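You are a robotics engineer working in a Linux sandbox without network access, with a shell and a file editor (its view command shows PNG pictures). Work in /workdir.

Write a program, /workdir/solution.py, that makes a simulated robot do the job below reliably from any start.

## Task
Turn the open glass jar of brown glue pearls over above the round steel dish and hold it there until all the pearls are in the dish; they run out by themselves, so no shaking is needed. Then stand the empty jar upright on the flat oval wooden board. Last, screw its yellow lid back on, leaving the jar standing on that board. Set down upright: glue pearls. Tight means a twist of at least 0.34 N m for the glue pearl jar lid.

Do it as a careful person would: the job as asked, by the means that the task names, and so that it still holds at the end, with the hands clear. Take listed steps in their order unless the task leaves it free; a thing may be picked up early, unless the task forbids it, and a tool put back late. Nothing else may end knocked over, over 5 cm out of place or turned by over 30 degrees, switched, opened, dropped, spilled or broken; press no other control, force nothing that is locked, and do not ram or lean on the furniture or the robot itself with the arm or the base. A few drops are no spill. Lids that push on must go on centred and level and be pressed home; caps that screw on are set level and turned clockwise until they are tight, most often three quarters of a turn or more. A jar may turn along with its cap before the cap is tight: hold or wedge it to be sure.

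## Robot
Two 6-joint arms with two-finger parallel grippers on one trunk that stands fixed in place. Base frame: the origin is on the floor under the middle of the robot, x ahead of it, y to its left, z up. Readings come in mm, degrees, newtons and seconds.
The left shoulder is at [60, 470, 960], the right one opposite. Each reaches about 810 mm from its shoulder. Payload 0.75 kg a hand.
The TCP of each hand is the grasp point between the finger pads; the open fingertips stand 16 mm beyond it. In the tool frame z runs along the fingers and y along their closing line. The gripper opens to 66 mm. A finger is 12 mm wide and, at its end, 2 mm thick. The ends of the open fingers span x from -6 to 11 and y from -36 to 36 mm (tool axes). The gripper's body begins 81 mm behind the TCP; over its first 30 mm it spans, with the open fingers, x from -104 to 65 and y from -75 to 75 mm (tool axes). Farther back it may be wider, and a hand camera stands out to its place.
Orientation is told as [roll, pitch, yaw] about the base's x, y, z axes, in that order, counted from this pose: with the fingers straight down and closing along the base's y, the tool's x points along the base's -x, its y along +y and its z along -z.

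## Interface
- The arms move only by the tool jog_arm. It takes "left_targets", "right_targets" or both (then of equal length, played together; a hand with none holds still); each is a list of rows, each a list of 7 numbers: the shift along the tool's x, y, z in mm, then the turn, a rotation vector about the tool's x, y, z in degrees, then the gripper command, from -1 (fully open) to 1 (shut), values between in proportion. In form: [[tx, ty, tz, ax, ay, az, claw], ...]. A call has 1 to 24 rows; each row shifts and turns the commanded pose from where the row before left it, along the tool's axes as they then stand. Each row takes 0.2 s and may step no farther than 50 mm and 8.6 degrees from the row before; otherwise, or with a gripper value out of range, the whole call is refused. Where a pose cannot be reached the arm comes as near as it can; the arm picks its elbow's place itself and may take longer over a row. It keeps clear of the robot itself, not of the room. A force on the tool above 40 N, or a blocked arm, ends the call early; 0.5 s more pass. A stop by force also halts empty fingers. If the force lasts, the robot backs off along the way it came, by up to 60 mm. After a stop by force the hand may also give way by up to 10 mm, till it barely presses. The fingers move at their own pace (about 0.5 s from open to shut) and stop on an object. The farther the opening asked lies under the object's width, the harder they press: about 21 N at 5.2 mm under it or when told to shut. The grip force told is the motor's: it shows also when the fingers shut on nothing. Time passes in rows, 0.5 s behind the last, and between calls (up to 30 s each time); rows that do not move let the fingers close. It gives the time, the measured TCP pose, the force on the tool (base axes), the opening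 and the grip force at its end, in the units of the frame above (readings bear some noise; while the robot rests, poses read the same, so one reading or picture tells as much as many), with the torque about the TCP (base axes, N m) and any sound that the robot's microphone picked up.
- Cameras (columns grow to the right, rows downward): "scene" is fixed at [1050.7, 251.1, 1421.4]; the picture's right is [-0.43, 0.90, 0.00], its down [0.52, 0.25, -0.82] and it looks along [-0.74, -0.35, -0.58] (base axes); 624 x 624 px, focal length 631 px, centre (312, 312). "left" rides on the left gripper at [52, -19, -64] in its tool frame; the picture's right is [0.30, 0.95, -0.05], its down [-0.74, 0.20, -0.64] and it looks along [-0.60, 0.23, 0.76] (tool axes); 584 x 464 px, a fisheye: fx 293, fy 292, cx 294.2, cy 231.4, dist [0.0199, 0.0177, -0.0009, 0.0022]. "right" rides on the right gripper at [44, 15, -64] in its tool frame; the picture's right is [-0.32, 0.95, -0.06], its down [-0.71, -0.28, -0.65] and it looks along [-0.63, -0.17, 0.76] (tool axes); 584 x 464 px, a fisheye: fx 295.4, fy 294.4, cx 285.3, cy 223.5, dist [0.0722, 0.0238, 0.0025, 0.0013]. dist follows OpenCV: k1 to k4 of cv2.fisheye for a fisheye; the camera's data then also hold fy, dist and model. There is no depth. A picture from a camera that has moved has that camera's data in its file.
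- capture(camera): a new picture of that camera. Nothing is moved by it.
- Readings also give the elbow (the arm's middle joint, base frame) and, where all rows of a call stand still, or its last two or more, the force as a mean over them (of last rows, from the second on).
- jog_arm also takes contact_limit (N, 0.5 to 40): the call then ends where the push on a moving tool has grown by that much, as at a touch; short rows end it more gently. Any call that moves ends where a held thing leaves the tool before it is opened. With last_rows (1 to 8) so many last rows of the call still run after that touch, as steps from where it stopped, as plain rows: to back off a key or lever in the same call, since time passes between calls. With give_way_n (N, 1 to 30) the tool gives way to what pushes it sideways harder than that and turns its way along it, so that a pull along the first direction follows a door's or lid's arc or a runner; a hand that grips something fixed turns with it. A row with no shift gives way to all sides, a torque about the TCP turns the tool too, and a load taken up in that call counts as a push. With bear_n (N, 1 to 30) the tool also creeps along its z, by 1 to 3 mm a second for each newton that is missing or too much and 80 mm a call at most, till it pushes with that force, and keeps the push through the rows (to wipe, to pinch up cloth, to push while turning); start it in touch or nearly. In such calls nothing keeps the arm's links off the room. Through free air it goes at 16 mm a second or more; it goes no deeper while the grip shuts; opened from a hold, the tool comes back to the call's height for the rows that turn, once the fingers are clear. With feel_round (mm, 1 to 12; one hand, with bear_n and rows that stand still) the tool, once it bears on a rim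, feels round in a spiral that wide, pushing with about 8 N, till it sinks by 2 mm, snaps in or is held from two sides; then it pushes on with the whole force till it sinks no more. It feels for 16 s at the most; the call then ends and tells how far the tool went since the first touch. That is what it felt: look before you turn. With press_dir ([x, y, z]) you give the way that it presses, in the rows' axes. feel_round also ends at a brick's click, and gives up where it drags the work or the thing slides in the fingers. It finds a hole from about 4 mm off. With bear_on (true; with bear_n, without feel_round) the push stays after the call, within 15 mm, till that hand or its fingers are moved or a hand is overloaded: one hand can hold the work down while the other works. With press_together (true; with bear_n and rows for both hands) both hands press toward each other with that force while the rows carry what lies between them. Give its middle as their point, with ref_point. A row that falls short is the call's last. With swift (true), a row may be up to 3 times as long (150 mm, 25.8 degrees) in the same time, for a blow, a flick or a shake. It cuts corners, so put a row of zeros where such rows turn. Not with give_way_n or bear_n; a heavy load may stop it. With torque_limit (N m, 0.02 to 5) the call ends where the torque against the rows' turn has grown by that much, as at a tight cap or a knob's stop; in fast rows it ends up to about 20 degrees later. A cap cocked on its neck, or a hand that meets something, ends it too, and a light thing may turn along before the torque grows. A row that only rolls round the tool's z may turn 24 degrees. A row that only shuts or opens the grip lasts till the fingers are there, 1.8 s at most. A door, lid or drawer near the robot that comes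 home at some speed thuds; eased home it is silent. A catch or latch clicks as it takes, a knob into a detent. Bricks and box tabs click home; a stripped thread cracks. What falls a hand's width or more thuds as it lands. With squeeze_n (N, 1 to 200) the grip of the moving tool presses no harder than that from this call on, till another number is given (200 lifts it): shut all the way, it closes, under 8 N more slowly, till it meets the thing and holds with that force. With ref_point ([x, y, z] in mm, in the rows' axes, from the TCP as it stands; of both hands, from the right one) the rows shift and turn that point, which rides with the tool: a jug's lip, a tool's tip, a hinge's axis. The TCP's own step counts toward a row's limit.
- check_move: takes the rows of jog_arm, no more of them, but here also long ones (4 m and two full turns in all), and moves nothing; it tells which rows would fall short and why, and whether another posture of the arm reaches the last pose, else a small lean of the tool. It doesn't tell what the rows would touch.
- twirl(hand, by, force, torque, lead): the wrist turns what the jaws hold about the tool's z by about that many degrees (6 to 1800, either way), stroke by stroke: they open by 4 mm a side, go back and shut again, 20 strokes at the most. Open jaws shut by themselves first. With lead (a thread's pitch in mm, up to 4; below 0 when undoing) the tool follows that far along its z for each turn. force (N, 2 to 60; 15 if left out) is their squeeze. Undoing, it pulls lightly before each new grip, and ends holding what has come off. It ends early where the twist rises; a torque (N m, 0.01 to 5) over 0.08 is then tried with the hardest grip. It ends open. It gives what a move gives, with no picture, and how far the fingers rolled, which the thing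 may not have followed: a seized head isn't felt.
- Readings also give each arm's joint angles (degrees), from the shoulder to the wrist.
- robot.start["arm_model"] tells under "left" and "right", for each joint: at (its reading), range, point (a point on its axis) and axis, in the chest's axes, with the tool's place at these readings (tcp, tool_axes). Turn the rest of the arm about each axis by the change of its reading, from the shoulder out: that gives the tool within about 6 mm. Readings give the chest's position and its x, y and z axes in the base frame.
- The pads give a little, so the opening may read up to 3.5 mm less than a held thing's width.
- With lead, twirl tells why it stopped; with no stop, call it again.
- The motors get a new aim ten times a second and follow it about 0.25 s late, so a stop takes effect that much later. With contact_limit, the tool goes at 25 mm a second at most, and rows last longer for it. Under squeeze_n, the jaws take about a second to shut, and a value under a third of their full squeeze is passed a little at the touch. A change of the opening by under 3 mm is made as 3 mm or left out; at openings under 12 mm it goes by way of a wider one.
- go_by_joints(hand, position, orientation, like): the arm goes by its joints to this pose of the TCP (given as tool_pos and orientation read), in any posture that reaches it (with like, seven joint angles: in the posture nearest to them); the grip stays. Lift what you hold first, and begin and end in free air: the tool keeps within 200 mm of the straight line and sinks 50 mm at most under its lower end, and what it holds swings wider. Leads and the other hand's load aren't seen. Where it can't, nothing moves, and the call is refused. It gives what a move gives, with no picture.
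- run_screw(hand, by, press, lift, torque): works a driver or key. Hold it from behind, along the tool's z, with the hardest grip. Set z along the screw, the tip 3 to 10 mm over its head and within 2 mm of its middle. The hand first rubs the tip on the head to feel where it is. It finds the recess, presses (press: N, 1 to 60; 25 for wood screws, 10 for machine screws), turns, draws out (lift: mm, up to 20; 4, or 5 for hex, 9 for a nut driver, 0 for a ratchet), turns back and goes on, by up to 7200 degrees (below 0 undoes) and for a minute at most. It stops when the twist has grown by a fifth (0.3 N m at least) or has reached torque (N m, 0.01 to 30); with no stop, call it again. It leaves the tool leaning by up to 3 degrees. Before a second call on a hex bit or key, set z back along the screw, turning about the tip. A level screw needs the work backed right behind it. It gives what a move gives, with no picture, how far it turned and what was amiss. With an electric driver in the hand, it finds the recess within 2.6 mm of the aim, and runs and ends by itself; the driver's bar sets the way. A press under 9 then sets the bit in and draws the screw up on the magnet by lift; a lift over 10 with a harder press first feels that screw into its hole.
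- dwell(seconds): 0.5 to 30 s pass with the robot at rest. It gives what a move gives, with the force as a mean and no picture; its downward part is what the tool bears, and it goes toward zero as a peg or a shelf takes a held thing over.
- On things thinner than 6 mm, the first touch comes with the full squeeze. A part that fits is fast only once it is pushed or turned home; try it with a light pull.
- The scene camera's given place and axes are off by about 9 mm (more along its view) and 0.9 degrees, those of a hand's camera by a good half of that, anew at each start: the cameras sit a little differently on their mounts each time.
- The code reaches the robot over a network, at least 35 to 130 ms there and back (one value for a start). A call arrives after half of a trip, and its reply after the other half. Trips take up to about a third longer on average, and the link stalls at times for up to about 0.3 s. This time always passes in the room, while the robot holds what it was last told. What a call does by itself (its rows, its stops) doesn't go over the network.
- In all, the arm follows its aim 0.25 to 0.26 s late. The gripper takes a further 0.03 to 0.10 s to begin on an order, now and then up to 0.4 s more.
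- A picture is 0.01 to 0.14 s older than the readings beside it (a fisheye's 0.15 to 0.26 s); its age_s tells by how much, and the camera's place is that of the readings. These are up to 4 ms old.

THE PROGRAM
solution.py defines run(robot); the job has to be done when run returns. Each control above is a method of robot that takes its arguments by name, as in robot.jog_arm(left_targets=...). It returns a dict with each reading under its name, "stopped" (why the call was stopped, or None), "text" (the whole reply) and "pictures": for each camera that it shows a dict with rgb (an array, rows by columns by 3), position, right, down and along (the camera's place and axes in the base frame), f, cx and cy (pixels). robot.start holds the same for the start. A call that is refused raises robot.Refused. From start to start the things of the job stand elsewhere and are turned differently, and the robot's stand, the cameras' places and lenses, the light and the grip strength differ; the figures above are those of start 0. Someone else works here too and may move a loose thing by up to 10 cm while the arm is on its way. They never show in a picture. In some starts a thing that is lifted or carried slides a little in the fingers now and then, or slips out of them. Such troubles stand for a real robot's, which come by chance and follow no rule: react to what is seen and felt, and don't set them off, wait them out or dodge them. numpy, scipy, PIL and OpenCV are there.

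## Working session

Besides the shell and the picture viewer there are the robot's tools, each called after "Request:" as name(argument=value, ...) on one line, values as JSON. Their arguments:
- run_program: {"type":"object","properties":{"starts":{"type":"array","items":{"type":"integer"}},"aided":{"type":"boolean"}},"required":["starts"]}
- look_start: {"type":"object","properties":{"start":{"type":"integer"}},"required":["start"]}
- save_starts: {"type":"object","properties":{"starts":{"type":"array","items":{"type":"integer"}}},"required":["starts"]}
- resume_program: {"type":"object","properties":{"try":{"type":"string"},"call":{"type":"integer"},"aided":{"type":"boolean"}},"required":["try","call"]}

Start 0 reads:
t: 0.0
left_tool_pos: [276.9, 88.9, 1084.3]
left_orientation: [0.7, 0.4, 0.0]
left_force: [-0.7, 0.7, 0.4]
left_torque: [-0.07, -0.04, -0.05]
left_opening: 66.0
left_grasp_force: 0.0
left_joint angles: [60.4, 17.3, 0.0, 62.0, 0.0, 101.5, 60.3]
left_elbow: [131.9, 342.9, 1228.9]
right_tool_pos: [275.1, -92.4, 1110.0]
right_orientation: [-0.7, 0.4, 0.0]
right_force: [0.0, 0.2, 0.4]
right_torque: [-0.02, 0.03, 0.02]
right_opening: 66.0
right_grasp_force: 0.0
right_joint angles: [60.3, 17.9, 0.0, 56.1, 0.0, 106.8, 60.3]
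right_elbow: [132.8, -341.0, 1227.1]
chest position: [0.1, -0.1, 959.9]
chest axes: [[1.0, -0.0005, 0.0], [0.0005, 1.0, 0.0], [0.0, 0.0, 1.0]]
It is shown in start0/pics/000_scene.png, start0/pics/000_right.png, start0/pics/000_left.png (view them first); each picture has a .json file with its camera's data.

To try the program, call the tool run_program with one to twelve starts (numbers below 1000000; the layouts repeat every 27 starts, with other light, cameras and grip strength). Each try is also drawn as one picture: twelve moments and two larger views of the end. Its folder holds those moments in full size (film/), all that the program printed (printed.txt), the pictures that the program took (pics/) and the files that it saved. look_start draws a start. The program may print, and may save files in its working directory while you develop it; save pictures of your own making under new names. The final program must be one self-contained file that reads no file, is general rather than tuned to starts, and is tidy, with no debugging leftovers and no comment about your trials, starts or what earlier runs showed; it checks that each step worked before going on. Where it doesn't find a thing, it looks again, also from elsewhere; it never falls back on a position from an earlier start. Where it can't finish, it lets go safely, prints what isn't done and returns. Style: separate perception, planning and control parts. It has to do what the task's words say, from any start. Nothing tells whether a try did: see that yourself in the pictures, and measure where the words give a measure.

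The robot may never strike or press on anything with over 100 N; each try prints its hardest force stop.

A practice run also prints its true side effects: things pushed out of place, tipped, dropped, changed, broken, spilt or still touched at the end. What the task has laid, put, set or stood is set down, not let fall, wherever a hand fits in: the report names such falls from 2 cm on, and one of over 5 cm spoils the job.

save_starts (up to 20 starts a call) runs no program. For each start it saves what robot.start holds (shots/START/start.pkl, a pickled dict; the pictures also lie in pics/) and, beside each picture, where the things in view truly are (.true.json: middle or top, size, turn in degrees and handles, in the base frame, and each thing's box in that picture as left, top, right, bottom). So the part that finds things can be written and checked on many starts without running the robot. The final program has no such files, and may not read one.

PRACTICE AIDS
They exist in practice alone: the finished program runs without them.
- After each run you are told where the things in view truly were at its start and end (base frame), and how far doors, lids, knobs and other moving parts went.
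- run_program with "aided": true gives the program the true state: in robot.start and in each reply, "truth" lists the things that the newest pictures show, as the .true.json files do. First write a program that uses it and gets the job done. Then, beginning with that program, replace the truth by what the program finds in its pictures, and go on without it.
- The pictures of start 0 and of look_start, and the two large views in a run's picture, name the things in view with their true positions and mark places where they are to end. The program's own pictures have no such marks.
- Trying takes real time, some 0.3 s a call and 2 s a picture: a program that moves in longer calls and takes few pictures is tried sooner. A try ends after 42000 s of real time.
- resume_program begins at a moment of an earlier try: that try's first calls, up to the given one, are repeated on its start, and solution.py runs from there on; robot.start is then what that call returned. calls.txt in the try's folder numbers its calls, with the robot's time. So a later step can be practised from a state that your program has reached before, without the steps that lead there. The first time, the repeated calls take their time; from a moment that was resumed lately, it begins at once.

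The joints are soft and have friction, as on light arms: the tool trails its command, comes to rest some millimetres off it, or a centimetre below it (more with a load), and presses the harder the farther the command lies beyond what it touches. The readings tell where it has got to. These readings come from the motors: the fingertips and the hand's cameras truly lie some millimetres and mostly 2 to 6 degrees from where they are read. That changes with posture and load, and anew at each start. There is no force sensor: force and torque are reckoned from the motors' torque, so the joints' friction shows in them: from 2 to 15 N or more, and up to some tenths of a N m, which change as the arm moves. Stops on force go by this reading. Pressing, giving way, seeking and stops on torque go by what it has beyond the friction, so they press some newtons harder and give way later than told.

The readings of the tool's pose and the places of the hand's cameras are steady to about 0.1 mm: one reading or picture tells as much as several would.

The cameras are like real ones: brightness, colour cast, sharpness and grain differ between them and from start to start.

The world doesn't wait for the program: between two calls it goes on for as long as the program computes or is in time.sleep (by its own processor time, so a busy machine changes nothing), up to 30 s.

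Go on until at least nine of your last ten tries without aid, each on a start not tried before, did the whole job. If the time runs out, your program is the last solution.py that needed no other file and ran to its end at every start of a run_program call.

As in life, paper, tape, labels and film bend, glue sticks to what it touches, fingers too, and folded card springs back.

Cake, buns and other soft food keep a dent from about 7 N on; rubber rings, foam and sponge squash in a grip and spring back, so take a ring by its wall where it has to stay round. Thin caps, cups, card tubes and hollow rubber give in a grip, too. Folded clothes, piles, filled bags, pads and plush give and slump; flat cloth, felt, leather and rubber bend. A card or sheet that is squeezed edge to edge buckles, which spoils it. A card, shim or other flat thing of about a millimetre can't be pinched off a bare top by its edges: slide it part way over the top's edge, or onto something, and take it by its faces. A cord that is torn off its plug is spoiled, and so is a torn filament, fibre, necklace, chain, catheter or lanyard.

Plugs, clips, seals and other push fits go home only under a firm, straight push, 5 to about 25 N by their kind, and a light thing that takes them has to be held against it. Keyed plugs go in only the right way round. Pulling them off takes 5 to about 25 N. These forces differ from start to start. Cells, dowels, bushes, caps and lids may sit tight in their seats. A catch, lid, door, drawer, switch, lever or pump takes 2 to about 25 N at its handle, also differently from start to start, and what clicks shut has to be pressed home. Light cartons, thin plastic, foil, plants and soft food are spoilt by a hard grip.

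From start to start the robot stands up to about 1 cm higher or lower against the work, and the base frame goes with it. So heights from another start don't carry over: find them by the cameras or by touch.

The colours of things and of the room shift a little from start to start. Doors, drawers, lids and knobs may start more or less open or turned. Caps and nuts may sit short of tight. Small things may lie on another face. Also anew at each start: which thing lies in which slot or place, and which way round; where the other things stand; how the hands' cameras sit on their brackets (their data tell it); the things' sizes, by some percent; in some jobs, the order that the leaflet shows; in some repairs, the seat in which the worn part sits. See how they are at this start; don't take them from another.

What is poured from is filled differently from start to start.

```bash
cd /workdir; ls -laR . | head -50; cat start0/pics/*.json; nproc; python3 -c "import cv2, scipy, numpy; print(cv2.__version__, scipy.__version__, numpy.__version__)"; pip list 2>/dev/null
```

```text
.:
total 16
drwxr-xr-x  4 agent agent 4096 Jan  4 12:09 .
drwxr-xr-x 22 root  root  4096 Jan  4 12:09 ..
drwxr-xr-x  2 agent agent 4096 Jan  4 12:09 pics
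drwxr-xr-x  3 agent agent 4096 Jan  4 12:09 start0

./pics:
total 8
drwxr-xr-x 2 agent agent 4096 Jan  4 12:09 .
drwxr-xr-x 4 agent agent 4096 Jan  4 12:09 ..

./start0:
total 12
drwxr-xr-x 3 agent agent 4096 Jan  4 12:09 .
drwxr-xr-x 4 agent agent 4096 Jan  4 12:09 ..
drwxr-xr-x 2 agent agent 4096 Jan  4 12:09 pics

./start0/pics:
total 1300
drwxr-xr-x 2 agent agent   4096 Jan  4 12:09 .
drwxr-xr-x 3 agent agent   4096 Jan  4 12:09 ..
-rw-r--r-- 1 agent agent    270 Jan  1  1970 000_left.json
-rw-r--r-- 1 agent agent 439645 Jan  1  1970 000_left.png
-rw-r--r-- 1 agent agent    272 Jan  1  1970 000_right.json
-rw-r--r-- 1 agent agent 348343 Jan  1  1970 000_right.png
-rw-r--r-- 1 agent agent    196 Jan  1  1970 000_scene.json
-rw-r--r-- 1 agent agent 512033 Jan  1  1970 000_scene.png
{"position": [225.0, 68.3, 1149.8], "right": [-0.3031, 0.9511, 0.0608], "down": [0.7432, 0.196, 0.6397], "along": [0.5965, 0.2391, -0.7662], "f": 293.0, "cx": 294.2, "cy": 231.4, "fy": 292.0, "dist": [0.0199, 0.0177, -0.0009, 0.0022], "model": "fisheye", "age_s": 0.168}{"position": [231.0, -76.6, 1174.5], "right": [0.3189, 0.9468, 0.0425], "down": [0.7145, -0.2696, 0.6457], "along": [0.6228, -0.1756, -0.7624], "f": 295.4, "cx": 285.3, "cy": 223.5, "fy": 294.4, "dist": [0.0722, 0.0238, 0.0025, 0.0013], "model": "fisheye", "age_s": 0.188}{"position": [1050.7, 251.1, 1421.4], "right": [-0.4276, 0.904, 0.0], "down": [0.5203, 0.2461, -0.8177], "along": [-0.7392, -0.3496, -0.5756], "f": 631.3, "cx": 312.0, "cy": 312.0, "age_s": 0.022}2
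4.12.0 1.16.1 2.3.5
```

View /workdir/start0/pics/000_scene.png

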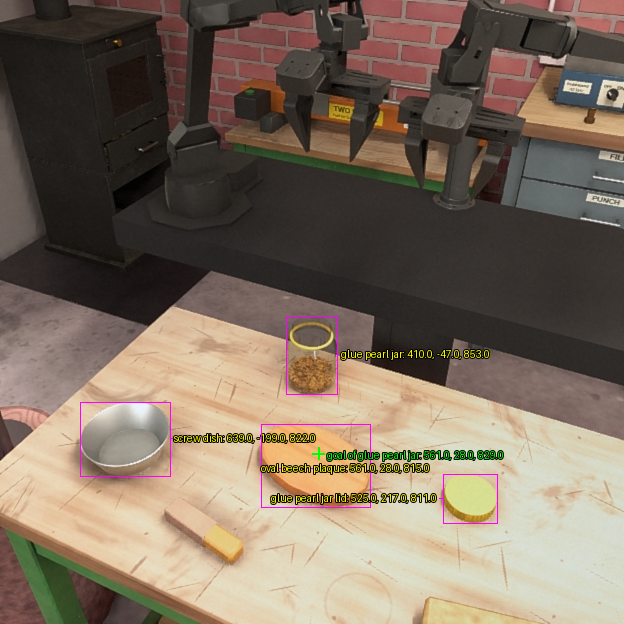

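View /workdir/start0/pics/000_right.png

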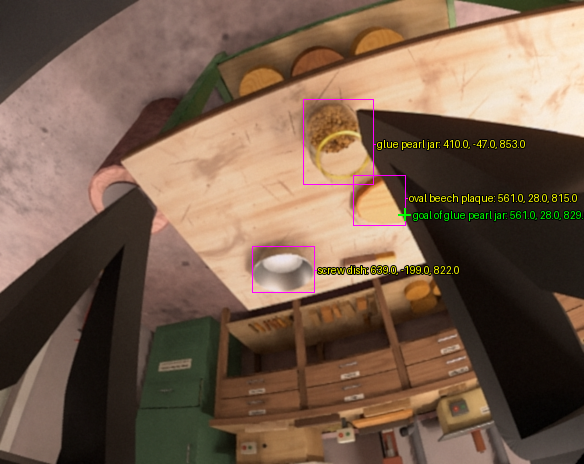

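View /workdir/start0/pics/000_left.png

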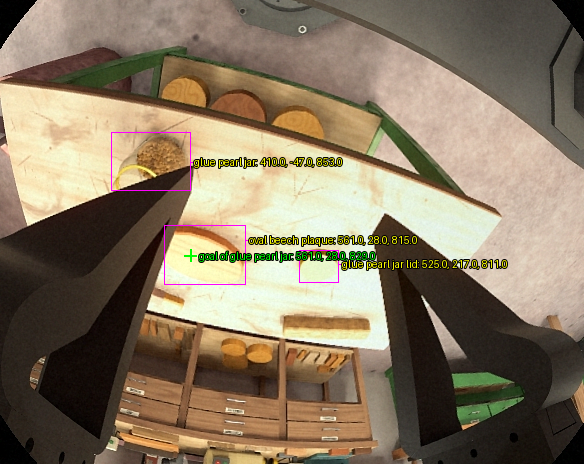

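Request:
save_starts(starts=[0,1,2,3,4,5,6,7,8,9,10,11,12,13,14,15,16,17,18,19])

```text
shots/0: start.pkl, pics/000_scene.true.json, pics/000_right.true.json, pics/000_left.true.json
shots/1: start.pkl, pics/000_scene.true.json, pics/000_right.true.json, pics/000_left.true.json
shots/2: start.pkl, pics/000_scene.true.json, pics/000_right.true.json, pics/000_left.true.json
shots/3: start.pkl, pics/000_scene.true.json, pics/000_right.true.json, pics/000_left.true.json
shots/4: start.pkl, pics/000_scene.true.json, pics/000_right.true.json, pics/000_left.true.json
shots/5: start.pkl, pics/000_scene.true.json, pics/000_right.true.json, pics/000_left.true.json
shots/6: start.pkl, pics/000_scene.true.json, pics/000_right.true.json, pics/000_left.true.json
shots/7: start.pkl, pics/000_scene.true.json, pics/000_right.true.json, pics/000_left.true.json
shots/8: start.pkl, pics/000_scene.true.json, pics/000_right.true.json, pics/000_left.true.json
shots/9: start.pkl, pics/000_scene.true.json, pics/000_right.true.json, pics/000_left.true.json
shots/10: start.pkl, pics/000_scene.true.json, pics/000_right.true.json, pics/000_left.true.json
shots/11: start.pkl, pics/000_scene.true.json, pics/000_right.true.json, pics/000_left.true.json
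shots/12: start.pkl, pics/000_scene.true.json, pics/000_right.true.json, pics/000_left.true.json
shots/13: start.pkl, pics/000_scene.true.json, pics/000_right.true.json, pics/000_left.true.json
shots/14: start.pkl, pics/000_scene.true.json, pics/000_right.true.json, pics/000_left.true.json
shots/15: start.pkl, pics/000_scene.true.json, pics/000_right.true.json, pics/000_left.true.json
shots/16: start.pkl, pics/000_scene.true.json, pics/000_right.true.json, pics/000_left.true.json
shots/17: start.pkl, pics/000_scene.true.json, pics/000_right.true.json, pics/000_left.true.json
shots/18: start.pkl, pics/000_scene.true.json, pics/000_right.true.json, pics/000_left.true.json
shots/19: start.pkl, pics/000_scene.true.json, pics/000_right.true.json, pics/000_left.true.json
```

```bash
cd /workdir; cat shots/0/pics/000_scene.true.json; echo; python3 -c "
import pickle, pprint
s=pickle.load(open('shots/0/start.pkl','rb'))
for k,v in s.items():
    if k=='pictures':
        for c,p in v.items(): print(c,{a:(b if a!='rgb' else b.shape) for a,b in p.items()})
    else: print(k); pprint.pprint(v,width=200)
"; python3 -c "import torch" ; python3 -c "import sklearn"; python3 -c "import matplotlib"; python3 -c "import numba"; which gcc g++ cc; free -g; python3 --version
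```

```text
{"time_s": 0.0, "things": [{"name": "glue pearl jar", "centre": [410.0, -47.0, 853.0], "size": [72.0, 72.0, 98.0], "yaw": -23.0, "tilt": 0, "foot_top_z": [804.0, 902.0], "box": [286, 316, 337, 394]}, {"name": "screw dish", "centre": [639.0, -199.0, 822.0], "size": [110.0, 107.0, 36.0], "yaw": 100.0, "tilt": 0, "foot_top_z": [804.0, 840.0], "box": [80, 402, 170, 476]}, {"name": "oval beech plaque", "centre": [561.0, 28.0, 815.0], "size": [150.0, 100.0, 22.0], "yaw": 80.0, "tilt": 0, "foot_top_z": [804.0, 826.0], "box": [261, 424, 370, 507]}, {"name": "glue pearl jar lid", "centre": [525.0, 217.0, 811.0], "size": [61.0, 61.0, 15.0], "yaw": -51.0, "tilt": 0, "foot_top_z": [804.0, 819.0], "box": [443, 474, 497, 523]}]}
stopped
None
text
('t: 0.0\n'
 'left_tool_pos: [276.9, 88.9, 1084.3]\n'
 'left_orientation: [0.7, 0.4, 0.0]\n'
 'left_force: [-0.7, 0.7, 0.4]\n'
 'left_torque: [-0.07, -0.04, -0.05]\n'
 'left_opening: 66.0\n'
 'left_grasp_force: 0.0\n'
 'left_joint angles: [60.4, 17.3, 0.0, 62.0, 0.0, 101.5, 60.3]\n'
 'left_elbow: [131.9, 342.9, 1228.9]\n'
 'right_tool_pos: [275.1, -92.4, 1110.0]\n'
 'right_orientation: [-0.7, 0.4, 0.0]\n'
 'right_force: [0.0, 0.2, 0.4]\n'
 'right_torque: [-0.02, 0.03, 0.02]\n'
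 'right_opening: 66.0\n'
 'right_grasp_force: 0.0\n'
 'right_joint angles: [60.3, 17.9, 0.0, 56.1, 0.0, 106.8, 60.3]\n'
 'right_elbow: [132.8, -341.0, 1227.1]\n'
 'chest position: [0.1, -0.1, 959.9]\n'
 'chest axes: [[1.0, -0.0005, 0.0], [0.0005, 1.0, 0.0], [0.0, 0.0, 1.0]]')
t
0.0
left_tool_pos
[276.9, 88.9, 1084.3]
left_orientation
[0.7, 0.4, 0.0]
left_force
[-0.7, 0.7, 0.4]
left_torque
[-0.07, -0.04, -0.05]
left_opening
66.0
left_grasp_force
0.0
left_joint angles
[60.4, 17.3, 0.0, 62.0, 0.0, 101.5, 60.3]
left_elbow
[131.9, 342.9, 1228.9]
right_tool_pos
[275.1, -92.4, 1110.0]
right_orientation
[-0.7, 0.4, 0.0]
right_force
[0.0, 0.2, 0.4]
right_torque
[-0.02, 0.03, 0.02]
right_opening
66.0
right_grasp_force
0.0
right_joint angles
[60.3, 17.9, 0.0, 56.1, 0.0, 106.8, 60.3]
right_elbow
[132.8, -341.0, 1227.1]
chest position
[0.1, -0.1, 959.9]
chest axes
[[1.0, -0.0005, 0.0], [0.0005, 1.0, 0.0], [0.0, 0.0, 1.0]]
scene {'position': array([1050.7,  251.1, 1421.4]), 'right': array([-0.4276,  0.904 ,  0.    ]), 'down': array([ 0.5203,  0.2461, -0.8177]), 'along': array([-0.7392, -0.3496, -0.5756]), 'f': 631.3, 'cx': 312.0, 'cy': 312.0, 'age_s': 0.022, 'rgb': (624, 624, 3)}
right {'position': array([ 231. ,  -76.6, 1174.5]), 'right': array([0.3189, 0.9468, 0.0425]), 'down': array([ 0.7145, -0.2696,  0.6457]), 'along': array([ 0.6228, -0.1756, -0.7624]), 'f': 295.4, 'cx': 285.3, 'cy': 223.5, 'fy': 294.4, 'dist': array([0.0722, 0.0238, 0.0025, 0.0013]), 'model': 'fisheye', 'age_s': 0.188, 'rgb': (464, 584, 3)}
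left {'position': array([ 225. ,   68.3, 1149.8]), 'right': array([-0.3031,  0.9511,  0.0608]), 'down': array([0.7432, 0.196 , 0.6397]), 'along': array([ 0.5965,  0.2391, -0.7662]), 'f': 293.0, 'cx': 294.2, 'cy': 231.4, 'fy': 292.0, 'dist': array([ 0.0199,  0.0177, -0.0009,  0.0022]), 'model': 'fisheye', 'age_s': 0.168, 'rgb': (464, 584, 3)}
arm_model
{'left': {'at': [60.38, 17.34, 0.0, 62.02, 0.0, 101.49, 60.34],
          'axis': [[0.0, 0.0, -1.0], [0.8693, 0.4943, 0.0], [0.0, 0.0, 0.0], [0.8693, 0.4943, 0.0], [-0.4858, 0.8543, -0.1846], [0.8693, 0.4943, -0.0001], [0.0074, -0.0129, 0.9999]],
          'point': [[60.0, 470.0, -48.1], [60.0, 470.0, 0.0], [60.0, 470.0, 0.0], [132.3, 342.9, 268.6], [229.5, 172.0, 305.5], [278.0, 86.6, 324.0], [277.3, 87.9, 219.3]],
          'range': [[-175.0, 175.0], [-104.0, 70.0], [0.0, 0.0], [2.0, 178.0], [-175.0, 175.0], [-105.0, 126.0], [-175.0, 175.0]],
          'slides': [False, False, False, False, False, False, False],
          'tcp': [276.6, 89.2, 124.3],
          'tool_axes': [[-1.0, -0.0001, 0.0066], [-0.0001, 0.9999, 0.0129], [-0.0066, 0.0129, -0.9999]]},
 'right': {'at': [60.35, 17.89, 0.0, 56.14, 0.01, 106.82, 60.3],
           'axis': [[0.0, 0.0, 1.0], [-0.869, 0.4948, 0.0], [0.0, 0.0, 0.0], [-0.869, 0.4948, 0.0], [0.4757, 0.8355, 0.2752], [-0.8691, 0.4947, 0.0002], [-0.0074, -0.0128, -0.9999]],
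           'point': [[60.0, -470.0, -48.1], [60.0, -470.0, 0.0], [60.0, -470.0, 0.0], [133.6, -340.7, 267.2], [228.8, -173.6, 322.2], [276.3, -90.0, 349.8], [275.6, -91.4, 245.0]],
           'range': [[-175.0, 175.0], [-104.0, 70.0], [0.0, 0.0], [2.0, 178.0], [-175.0, 175.0], [-105.0, 126.0], [-175.0, 175.0]],
           'slides': [False, False, False, False, False, False, False],
           'tcp': [274.9, -92.6, 150.0],
           'tool_axes': [[-1.0, 0.0, 0.0067], [-0.0001, 0.9999, -0.0128], [-0.0067, -0.0128, -0.9999]]}}
               total        used        free      shared  buff/cache   available
Mem:               3           0           3           0           0           3
Swap:              0           0           0
Python 3.13.15Traceback (most recent call last):
  File "<string>", line 1, in <module>
    import torch
ModuleNotFoundError: No module named 'torch'
Traceback (most recent call last):
  File "<string>", line 1, in <module>
    import sklearn
ModuleNotFoundError: No module named 'sklearn'
Traceback (most recent call last):
  File "<string>", line 1, in <module>
    import matplotlib
ModuleNotFoundError: No module named 'matplotlib'
Traceback (most recent call last):
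  File "<string>", line 1, in <module>
    import numba
ModuleNotFoundError: No module named 'numba'
which: no gcc in (/usr/local/sbin:/usr/local/bin:/usr/sbin:/usr/bin:/sbin:/bin)
which: no g++ in (/usr/local/sbin:/usr/local/bin:/usr/sbin:/usr/bin:/sbin:/bin)
which: no cc in (/usr/local/sbin:/usr/local/bin:/usr/sbin:/usr/bin:/sbin:/bin)
```

```bash
cd /workdir; mkdir -p dev tmp; cat > dev/montage.py <<'E'
import sys, cv2, numpy as np
def montage(ims, cols, size=None, labels=None):
    out=[]
    for i,im in enumerate(ims):
        if size: im=cv2.resize(im,size,interpolation=cv2.INTER_AREA if size[0]<im.shape[1] else cv2.INTER_CUBIC)
        im=im.copy()
        if labels: 
            cv2.putText(im,str(labels[i]),(4,16),0,0.55,(0,0,0),3); cv2.putText(im,str(labels[i]),(4,16),0,0.55,(0,255,0),1)
        out.append(im)
    H=max(i.shape[0] for i in out); W=max(i.shape[1] for i in out)
    out=[np.pad(i,((0,H-i.shape[0]),(0,W-i.shape[1]),(0,0))) for i in out]
    while len(out)%cols: out.append(np.zeros_like(out[0]))
    return np.vstack([np.hstack(out[i:i+cols]) for i in range(0,len(out),cols)])
if __name__=='__main__':
    o=sys.argv[1]; cols=int(sys.argv[2]); sc=float(sys.argv[3]); fs=sys.argv[4:]
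    ims=[cv2.imread(f) for f in fs]
    ims=[cv2.resize(i,None,fx=sc,fy=sc,interpolation=cv2.INTER_AREA if sc<1 else cv2.INTER_CUBIC) for i in ims]
    cv2.imwrite(o,montage(ims,cols,None,[f[-26:] for f in fs]))
E
python3 dev/montage.py tmp/m.jpg 4 0.75 $(for i in 1 2 3 4 5 6 7 8 9 10 11 12; do echo shots/$i/pics/000_scene.png; done)
python3 - <<'E'
import json
for i in range(20):
    t=json.load(open(f'/workdir/shots/{i}/pics/000_scene.true.json'))
    print(i, json.dumps(t)[:0], [ (o['name'][-8:], o.get('middle',o.get('top')), o.get('size')) for o in (t if isinstance(t,list) else t['things'])])
E
```

```text
0  [('earl jar', None, [72.0, 72.0, 98.0]), ('rew dish', None, [110.0, 107.0, 36.0]), ('h plaque', None, [150.0, 100.0, 22.0]), (' jar lid', None, [61.0, 61.0, 15.0])]
1  [('earl jar', None, [72.0, 72.0, 98.0]), ('rew dish', None, [110.0, 107.0, 36.0]), ('h plaque', None, [150.0, 100.0, 22.0]), (' jar lid', None, [61.0, 61.0, 15.0]), ('ax stick', None, [100.0, 24.0, 20.0])]
2  [('earl jar', None, [72.0, 72.0, 98.0]), ('rew dish', None, [110.0, 107.0, 36.0]), ('h plaque', None, [150.0, 100.0, 22.0]), (' jar lid', None, [61.0, 61.0, 15.0]), ('ax stick', None, [100.0, 24.0, 20.0]), ('ng stick', None, [180.0, 36.0, 35.0])]
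3  [('earl jar', None, [72.0, 72.0, 98.0]), ('rew dish', None, [110.0, 107.0, 36.0]), ('h plaque', None, [150.0, 100.0, 22.0]), (' jar lid', None, [61.0, 61.0, 15.0])]
4  [('earl jar', None, [72.0, 72.0, 98.0]), ('rew dish', None, [110.0, 107.0, 36.0]), ('h plaque', None, [150.0, 100.0, 22.0]), (' jar lid', None, [61.0, 61.0, 15.0]), ('ax stick', None, [100.0, 24.0, 20.0]), ('ng stick', None, [180.0, 36.0, 35.0])]
5  [('earl jar', None, [72.0, 72.0, 98.0]), ('rew dish', None, [110.0, 107.0, 36.0]), ('h plaque', None, [150.0, 100.0, 22.0]), (' jar lid', None, [61.0, 61.0, 15.0]), ('ax stick', None, [100.0, 24.0, 20.0])]
6  [('earl jar', None, [72.0, 72.0, 98.0]), ('rew dish', None, [110.0, 107.0, 36.0]), ('h plaque', None, [150.0, 100.0, 22.0]), (' jar lid', None, [61.0, 61.0, 15.0]), ('ax stick', None, [100.0, 24.0, 20.0])]
7  [('earl jar', None, [72.0, 72.0, 98.0]), ('rew dish', None, [110.0, 107.0, 36.0]), ('h plaque', None, [150.0, 100.0, 22.0]), ('ax stick', None, [100.0, 24.0, 20.0]), ('ng stick', None, [180.0, 36.0, 35.0]), (' jar lid', None, [61.0, 61.0, 15.0])]
8  [('earl jar', None, [72.0, 72.0, 98.0]), ('rew dish', None, [110.0, 107.0, 36.0]), ('h plaque', None, [150.0, 100.0, 22.0]), (' jar lid', None, [61.0, 61.0, 15.0]), ('ax stick', None, [100.0, 24.0, 20.0])]
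9  [('earl jar', None, [72.0, 72.0, 98.0]), ('rew dish', None, [110.0, 107.0, 36.0]), ('h plaque', None, [150.0, 100.0, 22.0]), (' jar lid', None, [61.0, 61.0, 15.0]), ('ng stick', None, [180.0, 36.0, 35.0]), ('ax stick', None, [100.0, 24.0, 20.0])]
10  [('earl jar', None, [72.0, 72.0, 98.0]), ('rew dish', None, [110.0, 107.0, 36.0]), ('h plaque', None, [150.0, 100.0, 22.0]), ('ax stick', None, [100.0, 24.0, 20.0]), ('ng stick', None, [180.0, 36.0, 35.0]), (' jar lid', None, [61.0, 61.0, 15.0])]
11  [('earl jar', None, [72.0, 72.0, 98.0]), ('rew dish', None, [110.0, 107.0, 36.0]), ('h plaque', None, [150.0, 100.0, 22.0]), (' jar lid', None, [61.0, 61.0, 15.0]), ('ax stick', None, [100.0, 24.0, 20.0]), ('ng stick', None, [180.0, 36.0, 35.0])]
12  [('earl jar', None, [72.0, 72.0, 98.0]), ('rew dish', None, [110.0, 107.0, 36.0]), ('h plaque', None, [150.0, 100.0, 22.0]), ('ax stick', None, [100.0, 24.0, 20.0]), ('ng stick', None, [180.0, 36.0, 35.0]), (' jar lid', None, [61.0, 61.0, 15.0])]
13  [('earl jar', None, [72.0, 72.0, 98.0]), ('rew dish', None, [110.0, 107.0, 36.0]), ('h plaque', None, [150.0, 100.0, 22.0]), (' jar lid', None, [61.0, 61.0, 15.0])]
14  [('earl jar', None, [72.0, 72.0, 98.0]), ('rew dish', None, [110.0, 107.0, 36.0]), ('h plaque', None, [150.0, 100.0, 22.0]), (' jar lid', None, [61.0, 61.0, 15.0])]
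15  [('earl jar', None, [72.0, 72.0, 98.0]), ('rew dish', None, [110.0, 107.0, 36.0]), ('h plaque', None, [150.0, 100.0, 22.0]), (' jar lid', None, [61.0, 61.0, 15.0]), ('ax stick', None, [100.0, 24.0, 20.0])]
16  [('earl jar', None, [72.0, 72.0, 98.0]), ('rew dish', None, [110.0, 107.0, 36.0]), ('h plaque', None, [150.0, 100.0, 22.0]), (' jar lid', None, [61.0, 61.0, 15.0]), ('ax stick', None, [100.0, 24.0, 20.0])]
17  [('earl jar', None, [72.0, 72.0, 98.0]), ('rew dish', None, [110.0, 107.0, 36.0]), ('h plaque', None, [150.0, 100.0, 22.0]), (' jar lid', None, [61.0, 61.0, 15.0]), ('ax stick', None, [100.0, 24.0, 20.0]), ('ng stick', None, [180.0, 36.0, 35.0])]
18  [('earl jar', None, [72.0, 72.0, 98.0]), ('rew dish', None, [110.0, 107.0, 36.0]), ('h plaque', None, [150.0, 100.0, 22.0]), (' jar lid', None, [61.0, 61.0, 15.0]), ('ax stick', None, [100.0, 24.0, 20.0]), ('ng stick', None, [180.0, 36.0, 35.0])]
19  [('earl jar', None, [72.0, 72.0, 98.0]), ('rew dish', None, [110.0, 107.0, 36.0]), ('h plaque', None, [150.0, 100.0, 22.0]), (' jar lid', None, [61.0, 61.0, 15.0]), ('ax stick', None, [100.0, 24.0, 20.0])]
```

View /workdir/tmp/m.jpg

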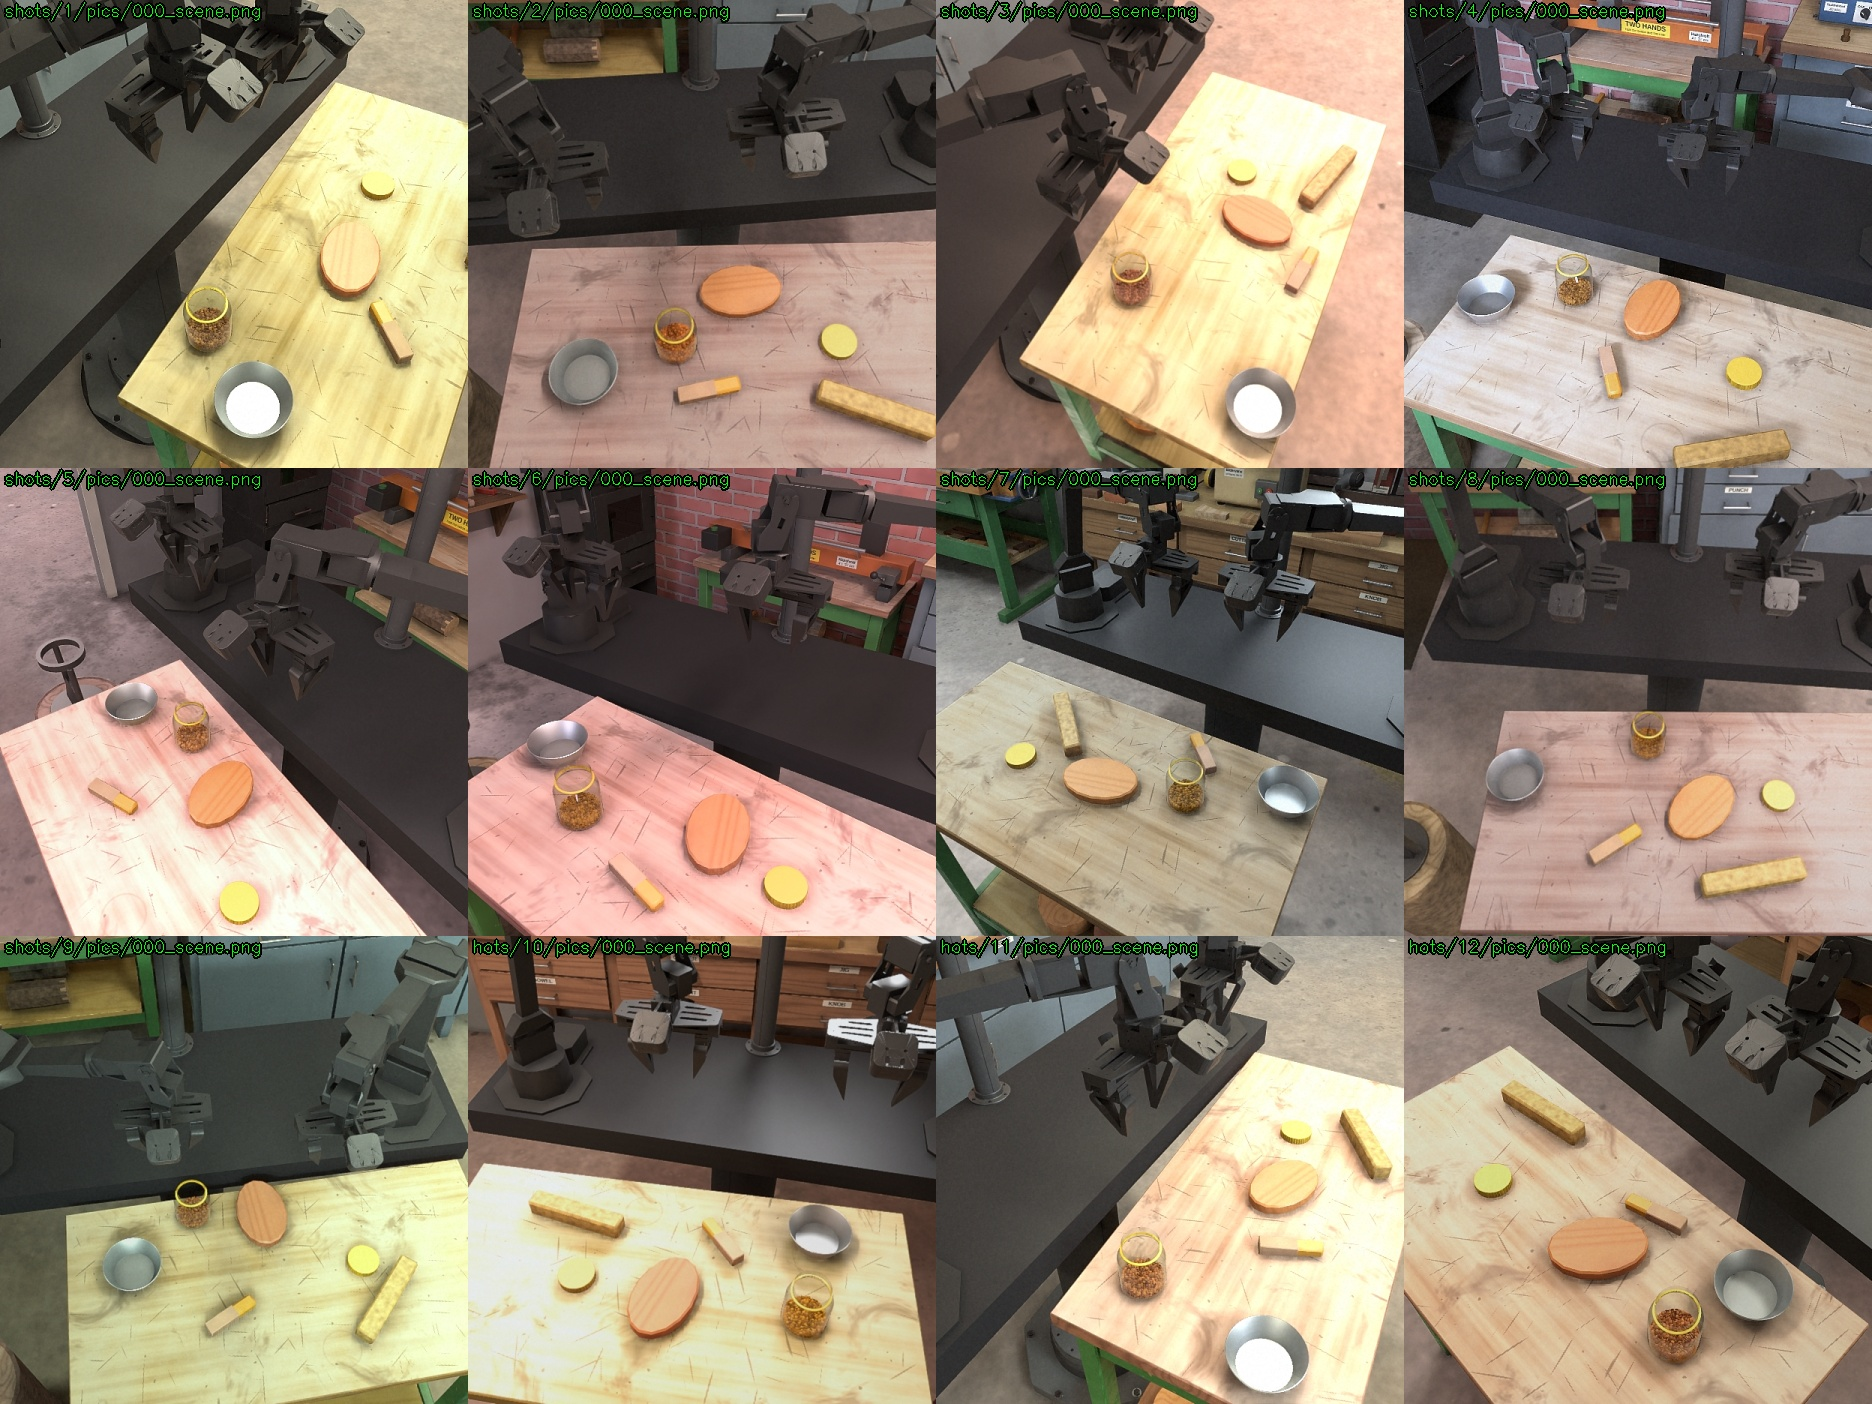

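```bash
cd /workdir; python3 - <<'E'
import json, cv2, numpy as np, pickle, sys
sys.path.insert(0,'dev')
from montage import montage
ims=[];lids=[]
for i in range(20):
    t=json.load(open(f'/workdir/shots/{i}/pics/000_scene.true.json'))
    s=pickle.load(open(f'shots/{i}/start.pkl','rb'))
    print(i, [ (o['name'][-8:], o['centre'], o['yaw']) for o in t['things']], s['pictures']['scene']['position'], s['pictures']['scene']['f'])
    im=cv2.imread(f'shots/{i}/pics/000_scene.png')
    im=np.pad(im,((80,80),(80,80),(0,0)))
    for o in t['things']:
        b=o['box']; cx=(b[0]+b[2])//2+80; cy=(b[1]+b[3])//2+80
        if o['name']=='glue pearl jar':
            ims.append(cv2.resize(im[cy-56:cy+56,cx-45:cx+45],None,fx=4,fy=4,interpolation=cv2.INTER_CUBIC))
cv2.imwrite('tmp/m.jpg',montage(ims[:15],5))
for i in range(20):
    s=pickle.load(open(f'shots/{i}/start.pkl','rb'))
    print(i,s['left_tool_pos'],s['left_orientation'],s['right_tool_pos'],s['right_orientation'],s['chest position'],s['chest axes'][0],s['left_opening'],[(c,p['rgb'].shape[:2],p['f'],p.get('model')) for c,p in s['pictures'].items()])
E
```

```text
0 [('earl jar', [410.0, -47.0, 853.0], -23.0), ('rew dish', [639.0, -199.0, 822.0], 100.0), ('h plaque', [561.0, 28.0, 815.0], 80.0), (' jar lid', [525.0, 217.0, 811.0], -51.0)] [1050.7  251.1 1421.4] 631.3
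1 [('earl jar', [336.0, -169.0, 847.0], 7.0), ('rew dish', [458.0, -232.0, 816.0], 113.0), ('h plaque', [453.0, 75.0, 809.0], 111.0), (' jar lid', [418.0, 257.0, 805.0], -52.0), ('ax stick', [566.0, -13.0, 808.0], 142.0)] [ 612.4 -491.9 1575. ] 753.3
2 [('earl jar', [436.0, -103.0, 842.0], -97.0), ('rew dish', [477.0, -255.0, 811.0], -63.0), ('h plaque', [347.0, 20.0, 804.0], 92.0), (' jar lid', [459.0, 175.0, 800.0], 2.0), ('ax stick', [520.0, -55.0, 803.0], 97.0), ('ng stick', [579.0, 200.0, 810.0], 65.0)] [ 781.1  -95.6 1633.3] 681.6
3 [('earl jar', [353.0, -141.0, 840.0], -137.0), ('rew dish', [634.0, -245.0, 809.0], 67.0), ('h plaque', [505.0, 99.0, 802.0], -10.0), (' jar lid', [432.0, 208.0, 799.0], -9.0)] [ 602.5 -526.7 1628.9] 698.0
4 [('earl jar', [364.0, -142.0, 845.0], -58.0), ('rew dish', [451.0, -288.0, 814.0], 64.0), ('h plaque', [356.0, 17.0, 807.0], -5.0), (' jar lid', [440.0, 216.0, 804.0], -7.0), ('ax stick', [521.0, -3.0, 806.0], 33.0), ('ng stick', [602.0, 233.0, 814.0], 120.0)] [1162.3  290.7 1734.2] 857.2
5 [('earl jar', [324.0, -60.0, 839.0], 17.0), ('rew dish', [382.0, -206.0, 808.0], -169.0), ('h plaque', [356.0, 83.0, 801.0], 18.0), (' jar lid', [449.0, 259.0, 798.0], -4.0), ('ax stick', [517.0, -30.0, 800.0], 111.0)] [ 620.   473.8 1527.3] 628.4
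6 [('earl jar', [482.0, -83.0, 852.0], -173.0), ('rew dish', [384.0, -219.0, 821.0], -150.0), ('h plaque', [407.0, 131.0, 814.0], 19.0), (' jar lid', [442.0, 259.0, 810.0], -65.0), ('ax stick', [544.0, 74.0, 813.0], 74.0)] [ 861.9  362.7 1443.1] 669.6
7 [('earl jar', [459.0, 80.0, 840.0], 87.0), ('rew dish', [369.0, 245.0, 809.0], -12.0), ('h plaque', [506.0, -81.0, 802.0], -75.0), ('ax stick', [344.0, 59.0, 801.0], -135.0), ('ng stick', [416.0, -237.0, 808.0], -132.0), (' jar lid', [532.0, -264.0, 798.0], -168.0)] [ 918.1  310.8 1486.5] 597.9
8 [('earl jar', [386.0, -62.0, 849.0], 111.0), ('rew dish', [488.0, -311.0, 818.0], 51.0), ('h plaque', [515.0, 48.0, 811.0], -41.0), (' jar lid', [479.0, 196.0, 807.0], 40.0), ('ax stick', [597.0, -103.0, 810.0], 128.0)] [ 867.8  -37.1 1655. ] 624.4
9 [('earl jar', [258.0, -8.0, 858.0], 175.0), ('rew dish', [367.0, -134.0, 827.0], -110.0), ('h plaque', [280.0, 128.0, 820.0], -176.0), (' jar lid', [412.0, 305.0, 817.0], 54.0), ('ng stick', [497.0, 326.0, 827.0], 137.0), ('ax stick', [484.0, 38.0, 819.0], 118.0)] [ 920.3  -17.4 1927. ] 857.2
10 [('earl jar', [499.0, 155.0, 842.0], 29.0), ('rew dish', [337.0, 169.0, 811.0], 82.0), ('h plaque', [510.0, -68.0, 804.0], 164.0), ('ax stick', [380.0, 2.0, 803.0], -136.0), ('ng stick', [383.0, -267.0, 811.0], -98.0), (' jar lid', [500.0, -221.0, 801.0], -155.0)] [ 907.4   83.6 1532.4] 677.2
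11 [('earl jar', [330.0, -224.0, 852.0], -53.0), ('rew dish', [545.0, -254.0, 821.0], 75.0), ('h plaque', [439.0, 74.0, 814.0], -109.0), (' jar lid', [400.0, 236.0, 811.0], 5.0), ('ax stick', [503.0, -51.0, 813.0], 26.0), ('ng stick', [530.0, 261.0, 821.0], 127.0)] [ 631.  -628.6 1489.3] 715.0
12 [('earl jar', [475.0, 152.0, 851.0], 170.0), ('rew dish', [348.0, 175.0, 820.0], 161.0), ('h plaque', [467.0, -22.0, 813.0], 144.0), ('ax stick', [361.0, -15.0, 812.0], -72.0), ('ng stick', [370.0, -306.0, 819.0], -80.0), (' jar lid', [518.0, -237.0, 809.0], -132.0)] [ 723.3  367.5 1560.7] 782.5
13 [('earl jar', [444.0, -268.0, 852.0], 38.0), ('rew dish', [652.0, -251.0, 821.0], 41.0), ('h plaque', [508.0, 71.0, 814.0], 113.0), (' jar lid', [498.0, 219.0, 810.0], 15.0)] [ 503.1 -515.6 1677.6] 679.3
14 [('earl jar', [351.0, -5.0, 842.0], -173.0), ('rew dish', [638.0, -186.0, 811.0], -119.0), ('h plaque', [444.0, 90.0, 804.0], 86.0), (' jar lid', [422.0, 228.0, 801.0], -17.0)] [ 257.9  475.5 1626. ] 682.1
15 [('earl jar', [380.0, -167.0, 855.0], 69.0), ('rew dish', [547.0, -187.0, 824.0], -22.0), ('h plaque', [412.0, 81.0, 817.0], 45.0), (' jar lid', [432.0, 312.0, 813.0], -45.0), ('ax stick', [579.0, 70.0, 816.0], 49.0)] [ 708.4 -456.1 1566.4] 739.9
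16 [('earl jar', [339.0, -21.0, 844.0], 86.0), ('rew dish', [309.0, -176.0, 813.0], -34.0), ('h plaque', [350.0, 95.0, 806.0], 10.0), (' jar lid', [400.0, 207.0, 802.0], 5.0), ('ax stick', [508.0, -5.0, 805.0], 29.0)] [-163.4  375.8 1518.5] 726.1
17 [('earl jar', [405.0, -7.0, 840.0], -70.0), ('rew dish', [382.0, -143.0, 809.0], -91.0), ('h plaque', [309.0, 127.0, 802.0], -6.0), (' jar lid', [414.0, 222.0, 799.0], 46.0), ('ax stick', [509.0, -6.0, 801.0], 98.0), ('ng stick', [558.0, 343.0, 809.0], 65.0)] [ 702.5  455.  1901.4] 857.2Traceback (most recent call last):
  File "<stdin>", line 12, in <module>
KeyError: 'box'
```

View /workdir/tmp/m.jpg

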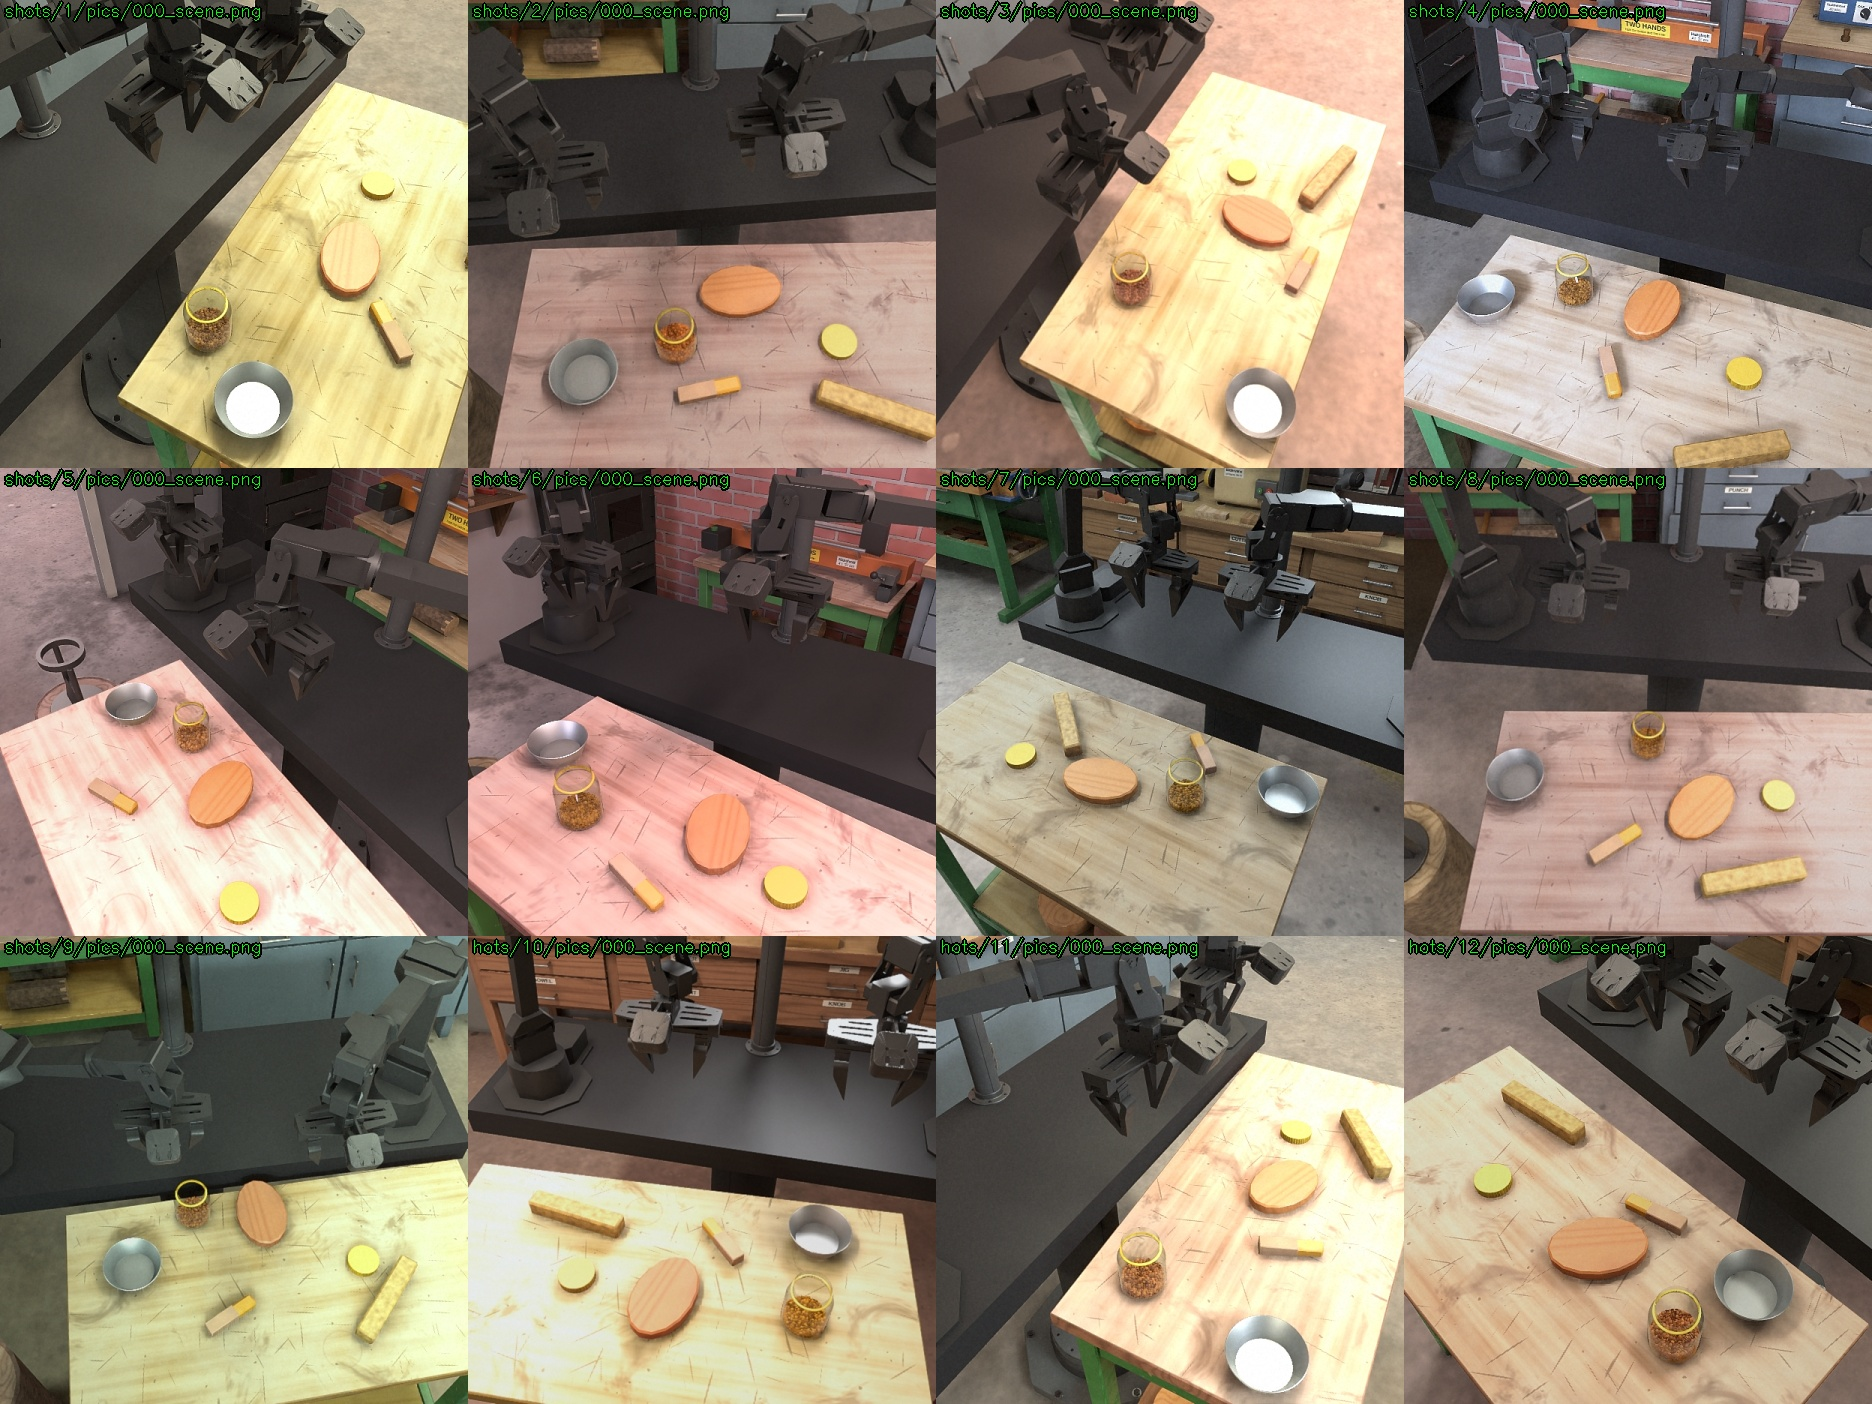

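Request:
save_starts(starts=[20,21,22,23,24,25,26,27,28,29,30,31,32,33,34,35,36,37,38,39])

```text
shots/20: start.pkl, pics/000_scene.true.json, pics/000_right.true.json, pics/000_left.true.json
shots/21: start.pkl, pics/000_scene.true.json, pics/000_right.true.json, pics/000_left.true.json
shots/22: start.pkl, pics/000_scene.true.json, pics/000_right.true.json, pics/000_left.true.json
shots/23: start.pkl, pics/000_scene.true.json, pics/000_right.true.json, pics/000_left.true.json
shots/24: start.pkl, pics/000_scene.true.json, pics/000_right.true.json, pics/000_left.true.json
shots/25: start.pkl, pics/000_scene.true.json, pics/000_right.true.json, pics/000_left.true.json
shots/26: start.pkl, pics/000_scene.true.json, pics/000_right.true.json, pics/000_left.true.json
shots/27: start.pkl, pics/000_scene.true.json, pics/000_right.true.json, pics/000_left.true.json
shots/28: start.pkl, pics/000_scene.true.json, pics/000_right.true.json, pics/000_left.true.json
shots/29: start.pkl, pics/000_scene.true.json, pics/000_right.true.json, pics/000_left.true.json
shots/30: start.pkl, pics/000_scene.true.json, pics/000_right.true.json, pics/000_left.true.json
shots/31: start.pkl, pics/000_scene.true.json, pics/000_right.true.json, pics/000_left.true.json
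shots/32: start.pkl, pics/000_scene.true.json, pics/000_right.true.json, pics/000_left.true.json
shots/33: start.pkl, pics/000_scene.true.json, pics/000_right.true.json, pics/000_left.true.json
shots/34: start.pkl, pics/000_scene.true.json, pics/000_right.true.json, pics/000_left.true.json
shots/35: start.pkl, pics/000_scene.true.json, pics/000_right.true.json, pics/000_left.true.json
shots/36: start.pkl, pics/000_scene.true.json, pics/000_right.true.json, pics/000_left.true.json
shots/37: start.pkl, pics/000_scene.true.json, pics/000_right.true.json, pics/000_left.true.json
shots/38: start.pkl, pics/000_scene.true.json, pics/000_right.true.json, pics/000_left.true.json
shots/39: start.pkl, pics/000_scene.true.json, pics/000_right.true.json, pics/000_left.true.json
```

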